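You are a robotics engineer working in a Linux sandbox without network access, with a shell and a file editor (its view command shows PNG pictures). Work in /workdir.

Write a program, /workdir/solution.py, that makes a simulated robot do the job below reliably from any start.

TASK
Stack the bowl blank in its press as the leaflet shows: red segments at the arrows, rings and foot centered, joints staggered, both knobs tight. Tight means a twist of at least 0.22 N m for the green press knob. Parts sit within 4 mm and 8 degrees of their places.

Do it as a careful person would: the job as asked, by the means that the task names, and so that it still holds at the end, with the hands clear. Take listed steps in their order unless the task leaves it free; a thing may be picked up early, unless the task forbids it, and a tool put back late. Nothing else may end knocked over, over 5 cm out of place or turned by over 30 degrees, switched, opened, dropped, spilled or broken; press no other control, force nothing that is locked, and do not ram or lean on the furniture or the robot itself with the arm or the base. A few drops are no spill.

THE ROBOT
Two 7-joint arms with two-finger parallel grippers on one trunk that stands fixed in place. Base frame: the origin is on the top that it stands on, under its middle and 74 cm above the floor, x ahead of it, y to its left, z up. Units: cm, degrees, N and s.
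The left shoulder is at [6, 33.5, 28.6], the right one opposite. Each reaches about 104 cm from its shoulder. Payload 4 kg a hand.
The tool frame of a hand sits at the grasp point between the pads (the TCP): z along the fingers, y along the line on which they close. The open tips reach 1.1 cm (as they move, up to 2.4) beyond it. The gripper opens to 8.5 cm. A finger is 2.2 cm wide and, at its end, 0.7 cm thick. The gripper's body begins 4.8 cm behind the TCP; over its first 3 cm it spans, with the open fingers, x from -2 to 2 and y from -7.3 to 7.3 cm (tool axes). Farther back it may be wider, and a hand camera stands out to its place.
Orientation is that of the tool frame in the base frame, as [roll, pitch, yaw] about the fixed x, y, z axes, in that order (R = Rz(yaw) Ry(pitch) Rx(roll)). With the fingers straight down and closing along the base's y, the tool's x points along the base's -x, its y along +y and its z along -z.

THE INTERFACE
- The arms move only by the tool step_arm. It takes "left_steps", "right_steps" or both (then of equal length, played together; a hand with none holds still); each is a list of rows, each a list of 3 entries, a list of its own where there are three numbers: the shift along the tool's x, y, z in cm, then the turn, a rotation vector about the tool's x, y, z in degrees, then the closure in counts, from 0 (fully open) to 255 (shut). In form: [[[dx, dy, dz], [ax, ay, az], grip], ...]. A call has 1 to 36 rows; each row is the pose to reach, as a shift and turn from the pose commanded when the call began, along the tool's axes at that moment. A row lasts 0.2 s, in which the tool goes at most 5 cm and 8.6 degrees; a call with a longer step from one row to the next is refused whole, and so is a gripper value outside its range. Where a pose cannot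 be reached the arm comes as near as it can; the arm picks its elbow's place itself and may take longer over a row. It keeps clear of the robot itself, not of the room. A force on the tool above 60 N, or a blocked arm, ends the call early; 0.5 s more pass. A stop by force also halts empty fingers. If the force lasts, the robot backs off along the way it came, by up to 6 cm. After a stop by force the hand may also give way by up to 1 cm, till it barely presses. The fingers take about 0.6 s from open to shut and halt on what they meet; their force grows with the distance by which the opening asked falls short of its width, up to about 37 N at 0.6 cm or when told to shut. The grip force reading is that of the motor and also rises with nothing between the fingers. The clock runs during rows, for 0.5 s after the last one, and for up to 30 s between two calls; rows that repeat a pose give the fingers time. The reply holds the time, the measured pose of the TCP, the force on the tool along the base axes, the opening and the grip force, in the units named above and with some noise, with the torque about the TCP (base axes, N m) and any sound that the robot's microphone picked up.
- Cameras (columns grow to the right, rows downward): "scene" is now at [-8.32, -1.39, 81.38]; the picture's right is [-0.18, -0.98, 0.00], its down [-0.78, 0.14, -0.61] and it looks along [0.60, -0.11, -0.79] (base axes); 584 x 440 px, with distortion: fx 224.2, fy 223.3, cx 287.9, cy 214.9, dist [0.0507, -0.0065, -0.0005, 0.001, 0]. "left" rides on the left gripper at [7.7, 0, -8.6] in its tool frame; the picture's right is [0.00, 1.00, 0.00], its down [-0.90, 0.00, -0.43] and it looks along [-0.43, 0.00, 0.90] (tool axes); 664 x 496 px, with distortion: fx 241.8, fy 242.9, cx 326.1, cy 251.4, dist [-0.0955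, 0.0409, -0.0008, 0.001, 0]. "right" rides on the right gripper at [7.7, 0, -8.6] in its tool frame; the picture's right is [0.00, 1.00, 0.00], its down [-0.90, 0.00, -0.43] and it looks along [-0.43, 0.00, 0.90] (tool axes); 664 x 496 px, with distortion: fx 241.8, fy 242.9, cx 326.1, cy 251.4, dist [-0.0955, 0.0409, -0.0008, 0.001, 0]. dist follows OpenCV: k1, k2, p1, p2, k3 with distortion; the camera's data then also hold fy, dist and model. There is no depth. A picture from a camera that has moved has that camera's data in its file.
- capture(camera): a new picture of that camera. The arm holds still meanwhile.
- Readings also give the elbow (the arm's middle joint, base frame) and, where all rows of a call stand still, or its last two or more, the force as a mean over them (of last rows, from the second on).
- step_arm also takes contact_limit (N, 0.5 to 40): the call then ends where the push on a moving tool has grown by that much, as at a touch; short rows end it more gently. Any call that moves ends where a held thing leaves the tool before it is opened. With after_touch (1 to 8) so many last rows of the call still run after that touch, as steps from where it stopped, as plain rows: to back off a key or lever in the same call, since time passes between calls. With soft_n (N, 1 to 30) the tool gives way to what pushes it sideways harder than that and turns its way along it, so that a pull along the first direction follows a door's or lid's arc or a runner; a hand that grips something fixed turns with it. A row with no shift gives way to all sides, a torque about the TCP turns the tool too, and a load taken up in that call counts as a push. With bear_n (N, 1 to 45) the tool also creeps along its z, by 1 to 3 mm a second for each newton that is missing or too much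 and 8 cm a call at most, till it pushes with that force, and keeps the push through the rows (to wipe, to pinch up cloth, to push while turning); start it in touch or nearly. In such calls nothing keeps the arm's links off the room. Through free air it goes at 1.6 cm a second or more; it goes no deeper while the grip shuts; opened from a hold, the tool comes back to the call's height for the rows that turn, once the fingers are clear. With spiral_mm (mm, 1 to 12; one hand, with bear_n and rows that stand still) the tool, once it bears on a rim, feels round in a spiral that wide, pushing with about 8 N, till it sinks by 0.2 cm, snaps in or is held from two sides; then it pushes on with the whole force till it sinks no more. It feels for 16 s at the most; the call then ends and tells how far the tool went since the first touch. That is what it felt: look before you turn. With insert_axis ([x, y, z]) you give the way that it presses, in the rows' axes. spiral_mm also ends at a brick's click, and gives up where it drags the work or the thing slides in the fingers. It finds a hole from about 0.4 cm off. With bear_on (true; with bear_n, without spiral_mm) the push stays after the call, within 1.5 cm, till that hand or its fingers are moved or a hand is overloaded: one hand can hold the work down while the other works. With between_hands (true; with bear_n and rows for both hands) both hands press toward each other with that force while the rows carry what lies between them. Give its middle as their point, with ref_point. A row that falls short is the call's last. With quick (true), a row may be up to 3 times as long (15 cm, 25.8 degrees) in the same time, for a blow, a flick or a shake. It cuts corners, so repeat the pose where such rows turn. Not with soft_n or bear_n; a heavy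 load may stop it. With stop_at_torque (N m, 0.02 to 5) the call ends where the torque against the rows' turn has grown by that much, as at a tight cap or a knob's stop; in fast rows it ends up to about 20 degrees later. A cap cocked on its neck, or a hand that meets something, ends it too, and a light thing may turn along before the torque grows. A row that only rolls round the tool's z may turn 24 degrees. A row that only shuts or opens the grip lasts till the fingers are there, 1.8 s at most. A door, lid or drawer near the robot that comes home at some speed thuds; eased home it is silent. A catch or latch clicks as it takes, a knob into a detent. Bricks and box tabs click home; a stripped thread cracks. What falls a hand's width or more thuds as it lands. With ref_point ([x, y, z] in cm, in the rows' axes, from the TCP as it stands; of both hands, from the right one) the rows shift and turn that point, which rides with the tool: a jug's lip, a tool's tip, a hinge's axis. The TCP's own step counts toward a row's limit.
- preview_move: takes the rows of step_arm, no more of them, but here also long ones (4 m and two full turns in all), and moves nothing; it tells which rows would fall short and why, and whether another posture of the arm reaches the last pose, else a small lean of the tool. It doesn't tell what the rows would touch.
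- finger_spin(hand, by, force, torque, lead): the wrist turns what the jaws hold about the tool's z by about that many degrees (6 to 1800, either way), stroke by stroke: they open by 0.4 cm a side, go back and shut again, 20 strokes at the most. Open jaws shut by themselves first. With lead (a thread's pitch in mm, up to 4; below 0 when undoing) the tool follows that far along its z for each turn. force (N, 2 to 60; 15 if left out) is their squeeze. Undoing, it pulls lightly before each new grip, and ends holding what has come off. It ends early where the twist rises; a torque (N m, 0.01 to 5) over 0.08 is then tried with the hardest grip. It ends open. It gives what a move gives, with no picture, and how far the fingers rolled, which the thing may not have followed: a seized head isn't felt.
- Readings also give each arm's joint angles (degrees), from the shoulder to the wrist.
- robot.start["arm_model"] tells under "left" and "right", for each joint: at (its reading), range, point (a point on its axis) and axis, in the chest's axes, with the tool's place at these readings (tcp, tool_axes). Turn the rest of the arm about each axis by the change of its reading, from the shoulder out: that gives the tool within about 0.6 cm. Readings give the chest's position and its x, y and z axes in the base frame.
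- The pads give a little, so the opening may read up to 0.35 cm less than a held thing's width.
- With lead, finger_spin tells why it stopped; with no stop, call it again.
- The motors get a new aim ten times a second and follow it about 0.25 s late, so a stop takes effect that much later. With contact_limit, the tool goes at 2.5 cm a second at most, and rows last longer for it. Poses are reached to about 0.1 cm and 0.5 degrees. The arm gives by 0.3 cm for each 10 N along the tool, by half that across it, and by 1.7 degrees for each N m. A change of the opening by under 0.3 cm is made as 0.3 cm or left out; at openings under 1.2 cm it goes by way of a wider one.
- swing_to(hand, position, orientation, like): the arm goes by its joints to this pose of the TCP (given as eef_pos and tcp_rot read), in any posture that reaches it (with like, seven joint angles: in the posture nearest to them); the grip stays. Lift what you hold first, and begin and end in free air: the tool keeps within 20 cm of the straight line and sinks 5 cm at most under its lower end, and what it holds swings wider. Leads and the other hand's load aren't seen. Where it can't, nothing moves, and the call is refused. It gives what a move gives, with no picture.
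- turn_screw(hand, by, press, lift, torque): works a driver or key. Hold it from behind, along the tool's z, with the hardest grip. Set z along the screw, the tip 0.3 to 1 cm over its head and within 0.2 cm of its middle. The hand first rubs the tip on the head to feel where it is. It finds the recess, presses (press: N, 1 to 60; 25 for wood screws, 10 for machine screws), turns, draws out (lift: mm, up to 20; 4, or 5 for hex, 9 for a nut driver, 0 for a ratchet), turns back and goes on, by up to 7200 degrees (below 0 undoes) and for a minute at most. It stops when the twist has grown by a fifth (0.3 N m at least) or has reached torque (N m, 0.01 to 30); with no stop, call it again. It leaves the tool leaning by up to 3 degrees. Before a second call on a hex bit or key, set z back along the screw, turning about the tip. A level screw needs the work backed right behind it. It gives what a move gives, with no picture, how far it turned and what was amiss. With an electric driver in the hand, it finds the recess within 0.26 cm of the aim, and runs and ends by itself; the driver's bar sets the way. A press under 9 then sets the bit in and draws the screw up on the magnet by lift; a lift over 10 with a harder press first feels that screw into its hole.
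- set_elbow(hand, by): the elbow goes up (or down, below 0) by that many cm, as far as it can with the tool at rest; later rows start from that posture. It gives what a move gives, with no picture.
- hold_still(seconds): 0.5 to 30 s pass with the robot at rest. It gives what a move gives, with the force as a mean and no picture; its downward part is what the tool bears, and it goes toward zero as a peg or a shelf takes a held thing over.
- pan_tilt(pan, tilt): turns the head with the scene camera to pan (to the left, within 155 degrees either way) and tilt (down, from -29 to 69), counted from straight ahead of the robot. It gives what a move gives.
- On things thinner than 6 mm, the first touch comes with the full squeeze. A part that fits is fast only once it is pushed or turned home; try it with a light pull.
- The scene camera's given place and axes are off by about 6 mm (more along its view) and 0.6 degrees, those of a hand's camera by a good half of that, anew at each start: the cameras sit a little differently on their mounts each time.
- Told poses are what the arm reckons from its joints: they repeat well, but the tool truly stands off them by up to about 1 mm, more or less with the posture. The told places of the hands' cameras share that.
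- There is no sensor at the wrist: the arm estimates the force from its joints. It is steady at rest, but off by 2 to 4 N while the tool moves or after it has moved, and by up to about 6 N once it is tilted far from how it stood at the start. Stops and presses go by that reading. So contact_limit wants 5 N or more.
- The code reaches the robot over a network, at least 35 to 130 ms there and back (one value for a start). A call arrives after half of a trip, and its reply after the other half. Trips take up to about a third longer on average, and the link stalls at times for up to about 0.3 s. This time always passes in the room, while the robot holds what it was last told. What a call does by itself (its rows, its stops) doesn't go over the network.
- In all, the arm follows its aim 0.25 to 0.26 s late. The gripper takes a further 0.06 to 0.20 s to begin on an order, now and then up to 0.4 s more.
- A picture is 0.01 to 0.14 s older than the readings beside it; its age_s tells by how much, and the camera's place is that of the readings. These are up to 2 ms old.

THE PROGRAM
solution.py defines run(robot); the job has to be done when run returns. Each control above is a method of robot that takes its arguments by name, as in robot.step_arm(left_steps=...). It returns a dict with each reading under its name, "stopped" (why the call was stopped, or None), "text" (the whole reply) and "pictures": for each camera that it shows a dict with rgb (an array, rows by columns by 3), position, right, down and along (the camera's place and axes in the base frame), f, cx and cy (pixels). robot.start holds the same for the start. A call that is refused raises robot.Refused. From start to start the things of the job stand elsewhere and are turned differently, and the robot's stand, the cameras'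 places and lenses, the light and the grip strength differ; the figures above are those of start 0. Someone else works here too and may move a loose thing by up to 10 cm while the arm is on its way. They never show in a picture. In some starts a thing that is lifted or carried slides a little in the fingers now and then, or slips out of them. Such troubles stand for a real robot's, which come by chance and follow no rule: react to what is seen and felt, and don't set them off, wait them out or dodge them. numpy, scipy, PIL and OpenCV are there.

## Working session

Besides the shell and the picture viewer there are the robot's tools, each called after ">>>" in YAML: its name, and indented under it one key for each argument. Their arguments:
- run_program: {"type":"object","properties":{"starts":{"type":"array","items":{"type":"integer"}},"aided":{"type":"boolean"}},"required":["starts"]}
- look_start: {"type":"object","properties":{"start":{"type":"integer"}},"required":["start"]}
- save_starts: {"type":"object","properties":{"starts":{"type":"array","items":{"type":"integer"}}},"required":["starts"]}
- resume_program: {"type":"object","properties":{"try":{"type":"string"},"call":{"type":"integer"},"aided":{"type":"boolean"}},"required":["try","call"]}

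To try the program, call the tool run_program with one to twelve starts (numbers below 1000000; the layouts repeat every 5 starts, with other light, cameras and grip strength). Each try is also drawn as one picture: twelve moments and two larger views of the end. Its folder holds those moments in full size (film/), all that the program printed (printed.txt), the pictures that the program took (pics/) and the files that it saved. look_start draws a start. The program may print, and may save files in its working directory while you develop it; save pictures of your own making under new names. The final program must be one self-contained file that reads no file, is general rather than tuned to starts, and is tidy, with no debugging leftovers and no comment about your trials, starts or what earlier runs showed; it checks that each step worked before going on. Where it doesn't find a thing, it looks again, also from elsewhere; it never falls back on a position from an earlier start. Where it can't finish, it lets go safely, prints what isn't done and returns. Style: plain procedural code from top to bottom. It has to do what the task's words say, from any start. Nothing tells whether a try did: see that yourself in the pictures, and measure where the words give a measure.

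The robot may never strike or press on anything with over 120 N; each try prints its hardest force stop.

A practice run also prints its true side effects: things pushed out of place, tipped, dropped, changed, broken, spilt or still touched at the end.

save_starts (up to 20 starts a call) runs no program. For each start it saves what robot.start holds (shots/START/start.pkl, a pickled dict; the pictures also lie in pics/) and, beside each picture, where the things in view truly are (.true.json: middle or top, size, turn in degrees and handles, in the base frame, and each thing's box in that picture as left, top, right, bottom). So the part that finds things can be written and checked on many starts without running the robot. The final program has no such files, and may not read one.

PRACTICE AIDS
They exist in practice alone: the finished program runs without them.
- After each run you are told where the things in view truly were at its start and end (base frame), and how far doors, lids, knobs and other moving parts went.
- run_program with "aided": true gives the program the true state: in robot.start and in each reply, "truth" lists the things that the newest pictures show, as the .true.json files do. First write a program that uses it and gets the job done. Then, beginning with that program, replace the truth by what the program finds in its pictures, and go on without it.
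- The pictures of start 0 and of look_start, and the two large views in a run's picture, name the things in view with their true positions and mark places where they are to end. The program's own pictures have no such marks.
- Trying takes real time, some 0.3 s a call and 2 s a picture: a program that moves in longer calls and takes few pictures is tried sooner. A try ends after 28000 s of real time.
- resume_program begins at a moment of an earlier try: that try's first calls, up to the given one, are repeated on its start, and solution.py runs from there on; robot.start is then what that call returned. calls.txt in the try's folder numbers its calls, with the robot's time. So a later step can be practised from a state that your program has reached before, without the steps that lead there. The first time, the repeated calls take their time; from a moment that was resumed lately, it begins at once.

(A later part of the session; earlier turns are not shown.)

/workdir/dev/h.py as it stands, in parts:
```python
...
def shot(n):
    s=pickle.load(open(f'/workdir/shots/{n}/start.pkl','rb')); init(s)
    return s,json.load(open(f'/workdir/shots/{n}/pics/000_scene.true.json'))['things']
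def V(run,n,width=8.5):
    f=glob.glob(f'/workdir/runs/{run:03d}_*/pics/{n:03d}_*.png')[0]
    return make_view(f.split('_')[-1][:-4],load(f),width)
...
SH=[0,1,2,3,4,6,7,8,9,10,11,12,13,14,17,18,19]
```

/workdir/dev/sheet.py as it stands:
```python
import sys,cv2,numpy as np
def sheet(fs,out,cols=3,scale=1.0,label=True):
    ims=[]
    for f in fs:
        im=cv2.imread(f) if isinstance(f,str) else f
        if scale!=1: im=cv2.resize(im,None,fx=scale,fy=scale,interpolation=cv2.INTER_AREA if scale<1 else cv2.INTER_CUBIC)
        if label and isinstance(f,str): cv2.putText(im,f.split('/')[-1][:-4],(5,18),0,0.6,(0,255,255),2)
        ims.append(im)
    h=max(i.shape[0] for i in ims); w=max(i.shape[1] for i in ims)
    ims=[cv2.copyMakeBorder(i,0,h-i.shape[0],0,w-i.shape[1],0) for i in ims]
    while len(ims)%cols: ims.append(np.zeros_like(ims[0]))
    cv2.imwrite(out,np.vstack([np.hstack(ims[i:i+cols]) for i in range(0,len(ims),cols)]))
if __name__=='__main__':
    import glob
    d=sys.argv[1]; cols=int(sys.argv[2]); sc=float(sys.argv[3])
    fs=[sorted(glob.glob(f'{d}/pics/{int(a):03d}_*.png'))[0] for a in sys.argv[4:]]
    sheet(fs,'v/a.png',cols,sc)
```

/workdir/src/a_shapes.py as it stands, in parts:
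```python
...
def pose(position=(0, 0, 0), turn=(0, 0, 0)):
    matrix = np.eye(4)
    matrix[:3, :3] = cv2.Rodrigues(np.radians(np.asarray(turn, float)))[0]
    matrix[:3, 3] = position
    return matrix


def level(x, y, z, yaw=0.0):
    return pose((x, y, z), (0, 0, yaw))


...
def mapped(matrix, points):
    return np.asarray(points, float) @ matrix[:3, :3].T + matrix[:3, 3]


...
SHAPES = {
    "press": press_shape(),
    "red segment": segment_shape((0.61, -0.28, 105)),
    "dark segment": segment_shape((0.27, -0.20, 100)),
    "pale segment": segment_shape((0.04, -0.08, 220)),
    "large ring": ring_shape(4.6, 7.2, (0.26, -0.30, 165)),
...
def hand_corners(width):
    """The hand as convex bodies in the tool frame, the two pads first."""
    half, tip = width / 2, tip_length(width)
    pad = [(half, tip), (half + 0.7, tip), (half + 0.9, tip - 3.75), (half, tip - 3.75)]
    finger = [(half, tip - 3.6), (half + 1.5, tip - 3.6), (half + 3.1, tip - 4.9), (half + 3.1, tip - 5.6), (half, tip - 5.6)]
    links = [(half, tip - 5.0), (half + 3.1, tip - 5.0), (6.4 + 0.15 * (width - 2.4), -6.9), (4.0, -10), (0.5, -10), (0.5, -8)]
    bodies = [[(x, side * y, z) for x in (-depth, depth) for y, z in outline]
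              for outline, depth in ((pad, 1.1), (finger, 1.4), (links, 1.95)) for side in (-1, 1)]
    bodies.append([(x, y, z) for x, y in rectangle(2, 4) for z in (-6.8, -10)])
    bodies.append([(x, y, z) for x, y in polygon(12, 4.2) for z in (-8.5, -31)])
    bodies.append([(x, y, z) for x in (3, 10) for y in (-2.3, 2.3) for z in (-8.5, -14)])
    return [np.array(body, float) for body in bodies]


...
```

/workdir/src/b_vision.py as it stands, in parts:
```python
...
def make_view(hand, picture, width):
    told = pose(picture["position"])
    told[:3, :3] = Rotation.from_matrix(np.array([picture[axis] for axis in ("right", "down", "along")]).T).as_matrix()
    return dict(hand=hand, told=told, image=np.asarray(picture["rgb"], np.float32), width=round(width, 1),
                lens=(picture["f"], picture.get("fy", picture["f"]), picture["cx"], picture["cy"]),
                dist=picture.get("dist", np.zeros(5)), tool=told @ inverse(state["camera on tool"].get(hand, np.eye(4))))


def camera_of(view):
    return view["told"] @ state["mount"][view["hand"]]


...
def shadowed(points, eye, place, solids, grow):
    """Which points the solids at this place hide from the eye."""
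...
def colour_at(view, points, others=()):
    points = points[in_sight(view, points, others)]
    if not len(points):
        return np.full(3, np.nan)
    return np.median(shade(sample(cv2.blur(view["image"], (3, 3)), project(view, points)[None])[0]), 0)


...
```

View /workdir/v/a.png

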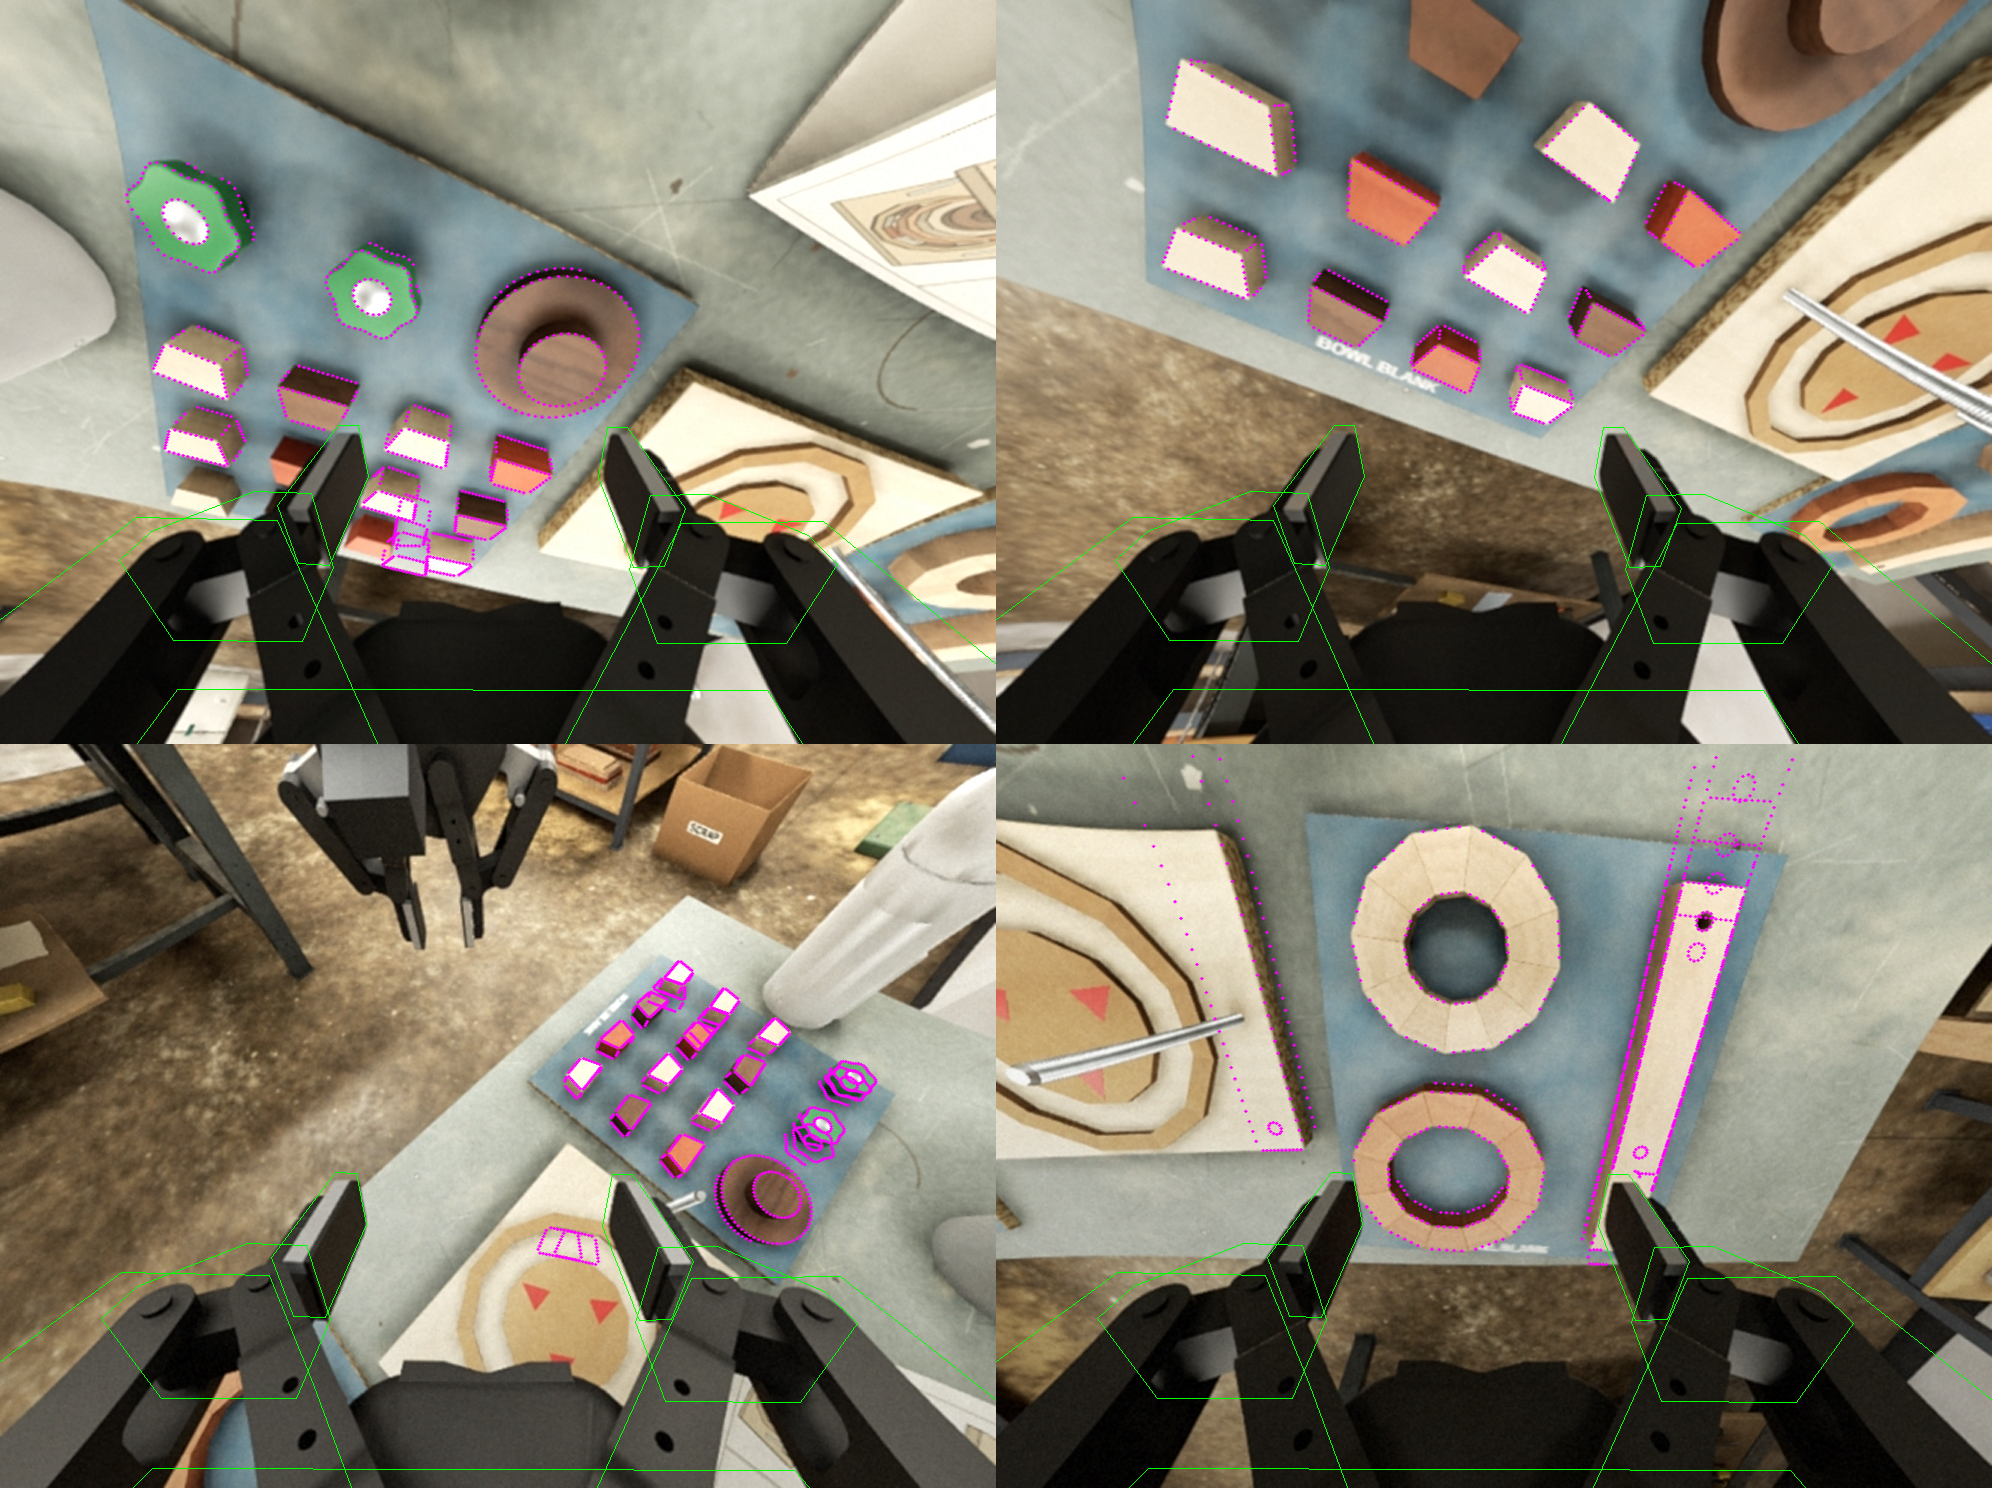

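```bash
cd /workdir; sed -i 's/for z in (-6.8, -10)\]/for z in (-5.6, -10)]/' src/a_shapes.py; cat > dev/t3.py <<'E'
from h import *
import collections
D=collections.defaultdict(list)
o=np.array([[1.2, -2.05], [1.2, 2.05], [-1.2, 1.41], [-1.2, -1.41]])
sides=np.array([[*(a*f+b*(1-f)),z] for a,b in zip(o,np.roll(o,1,0)) for f in(.35,.65) for z in (.9,1.3)])
def add(v,T,off,tag):
    for t in T:
        if 'segment' in t['name']:
            p,q=fit(t['name'],off@level(*t['centre'][:2],0.9,t['yaw']),[v],RESTING*[1,1,3,1,1,1])
            if q<0.8: continue
            top=colour_at(v,mapped(p,SHAPES[t['name']]['face']))-state['tint'][v['hand']]
            P=mapped(p,sides); P=P[~shadowed(P,camera_of(v)[:3,3],p,SHAPES[t['name']]['solids'],-0.02)]
            sd=colour_at(v,P)-state['tint'][v['hand']]
            R=np.exp(top[2]+top[0]);G=np.exp(top[2])
            D[t['name'],tag].append(np.r_[top,sd,(R-G)/160,top[0]+0.45*(top[2]-4.7)])
for n in SH:
    s,T=shot(n); tp=[t for t in T if t['name']=='bowl press'][0]
    for hand in ('left','right'):
        v=make_view(hand,s['pictures'][hand],8.5); P0=level(*tp['centre'][:2],0,tp['yaw'])
        p,q=fit('press',P0,[v],LOOSE*[1,1,1,.1,.1,1])
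        state['tint'][hand]=colour_at(v,mapped(p,SHAPES['press']['face']))-(0.2,-0.35,np.log(159))
        add(v,T,pose(p[:3,3]-P0[:3,3]),'start')
s,T=shot(0)
for run in (3,4,5,6):
    for f in sorted(glob.glob(f'../runs/00{run}*/pics/*_[lr]*.png')):
        v=V(run,int(f.split('/')[-1][:3])); h=v['hand']
        state['mount'][h]=pose(*{'right':([.15,.1,-.56],[.1,.1,-.1]),'left':([.11,.02,-.24],[-.08,0,-.38])}[h]); state['tint'][h]=np.array([-.03,0,.1])
        add(v,T,np.eye(4),'run')
for k,a in sorted(D.items()):
    a=np.array(a); print(k,len(a)); print(np.nanpercentile(a,[0,3,50,97,100],axis=0))
E
cd dev; python3 t3.py
```

```text
Traceback (most recent call last):
  File "/workdir/dev/t3.py", line 27, in <module>
    state['mount'][h]=pose(*{'right':([.15,.1,-.56],[.1,.1,-.1]),'left':([.11,.02,-.24],[-.08,0,-.38])}[h]); state['tint'][h]=np.array([-.03,0,.1])
                            ~~~~~~~~~~~~~~~~~~~~~~~~~~~~~~~~~~~~~~~~~~~~~~~~~~~~~~~~~~~~~~~~~~~~~~~~~~~^^^
KeyError: 'scene'
```

```bash
cd /workdir/dev; sed -i "s|for f in sorted(glob.glob(f'../runs/00{run}\*/pics/\*_\[lr\]\*.png')):|for f in sorted(glob.glob(f'../runs/00{run}*/pics/*_[lr]*.png'))[2:]:|" t3.py; python3 t3.py
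```

```text
('dark segment', 'run') 73
[[ 0.16 -0.31  4.38  0.17 -0.51  2.73  0.15  0.22]
 [ 0.21 -0.31  4.48  0.21 -0.48  3.22  0.2   0.27]
 [ 0.29 -0.24  4.79  0.4  -0.35  3.65  0.25  0.31]
 [ 0.37 -0.17  4.98  0.5  -0.16  4.36  0.29  0.37]
 [ 0.38 -0.14  5.05  0.6  -0.13  4.69  0.3   0.39]]
('dark segment', 'start') 45
[[ 0.2  -0.31  4.34  0.18 -0.45  2.73  0.15  0.16]
 [ 0.21 -0.29  4.37  0.23 -0.43  2.88  0.16  0.16]
 [ 0.28 -0.21  4.63  0.4  -0.31  3.33  0.2   0.24]
 [ 0.36 -0.14  4.75  0.5  -0.12  3.9   0.27  0.31]
 [ 0.39 -0.13  4.79  0.52 -0.11  4.24  0.28  0.32]]
('pale segment', 'run') 137
[[ 0.03 -0.17  5.21  0.03 -0.36  4.28  0.04  0.34]
 [ 0.03 -0.14  5.29  0.06 -0.3   4.57  0.04  0.35]
 [ 0.07 -0.1   5.38  0.16 -0.25  4.83  0.09  0.37]
 [ 0.09 -0.03  5.46  0.21 -0.11  5.03  0.13  0.39]
 [ 0.11  0.    5.46  0.24 -0.07  5.05  0.13  0.4 ]]
('pale segment', 'start') 71
[[-0.01 -0.15  5.27  0.03 -0.3   4.07 -0.01  0.31]
 [ 0.01 -0.15  5.29  0.08 -0.28  4.28  0.01  0.33]
 [ 0.05 -0.1   5.4   0.14 -0.24  4.68  0.07  0.36]
 [ 0.09 -0.06  5.55  0.2  -0.17  5.02  0.12  0.4 ]
 [ 0.1  -0.02  5.57  0.2  -0.09  5.07  0.13  0.42]]
('red segment', 'run') 76
[[ 0.25 -0.38  4.58  0.06 -0.62  3.01  0.28  0.42]
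 [ 0.33 -0.37  4.67  0.48 -0.6   3.43  0.38  0.48]
 [ 0.5  -0.29  4.89  0.91 -0.44  3.76  0.54  0.59]
 [ 0.66 -0.19  5.07  1.05 -0.18  4.41  0.64  0.65]
 [ 0.73 -0.13  5.17  1.15 -0.02  5.04  0.65  0.67]]
('red segment', 'start') 54
[[ 0.44 -0.43  4.54  0.4  -0.6   2.85  0.48  0.54]
 [ 0.5  -0.38  4.56  0.57 -0.6   2.97  0.5   0.56]
 [ 0.6  -0.29  4.7   1.   -0.47  3.58  0.58  0.62]
 [ 0.71 -0.21  4.93  1.14 -0.17  4.28  0.65  0.67]
 [ 0.72 -0.19  4.98  1.23 -0.14  4.54  0.68  0.69]]
```

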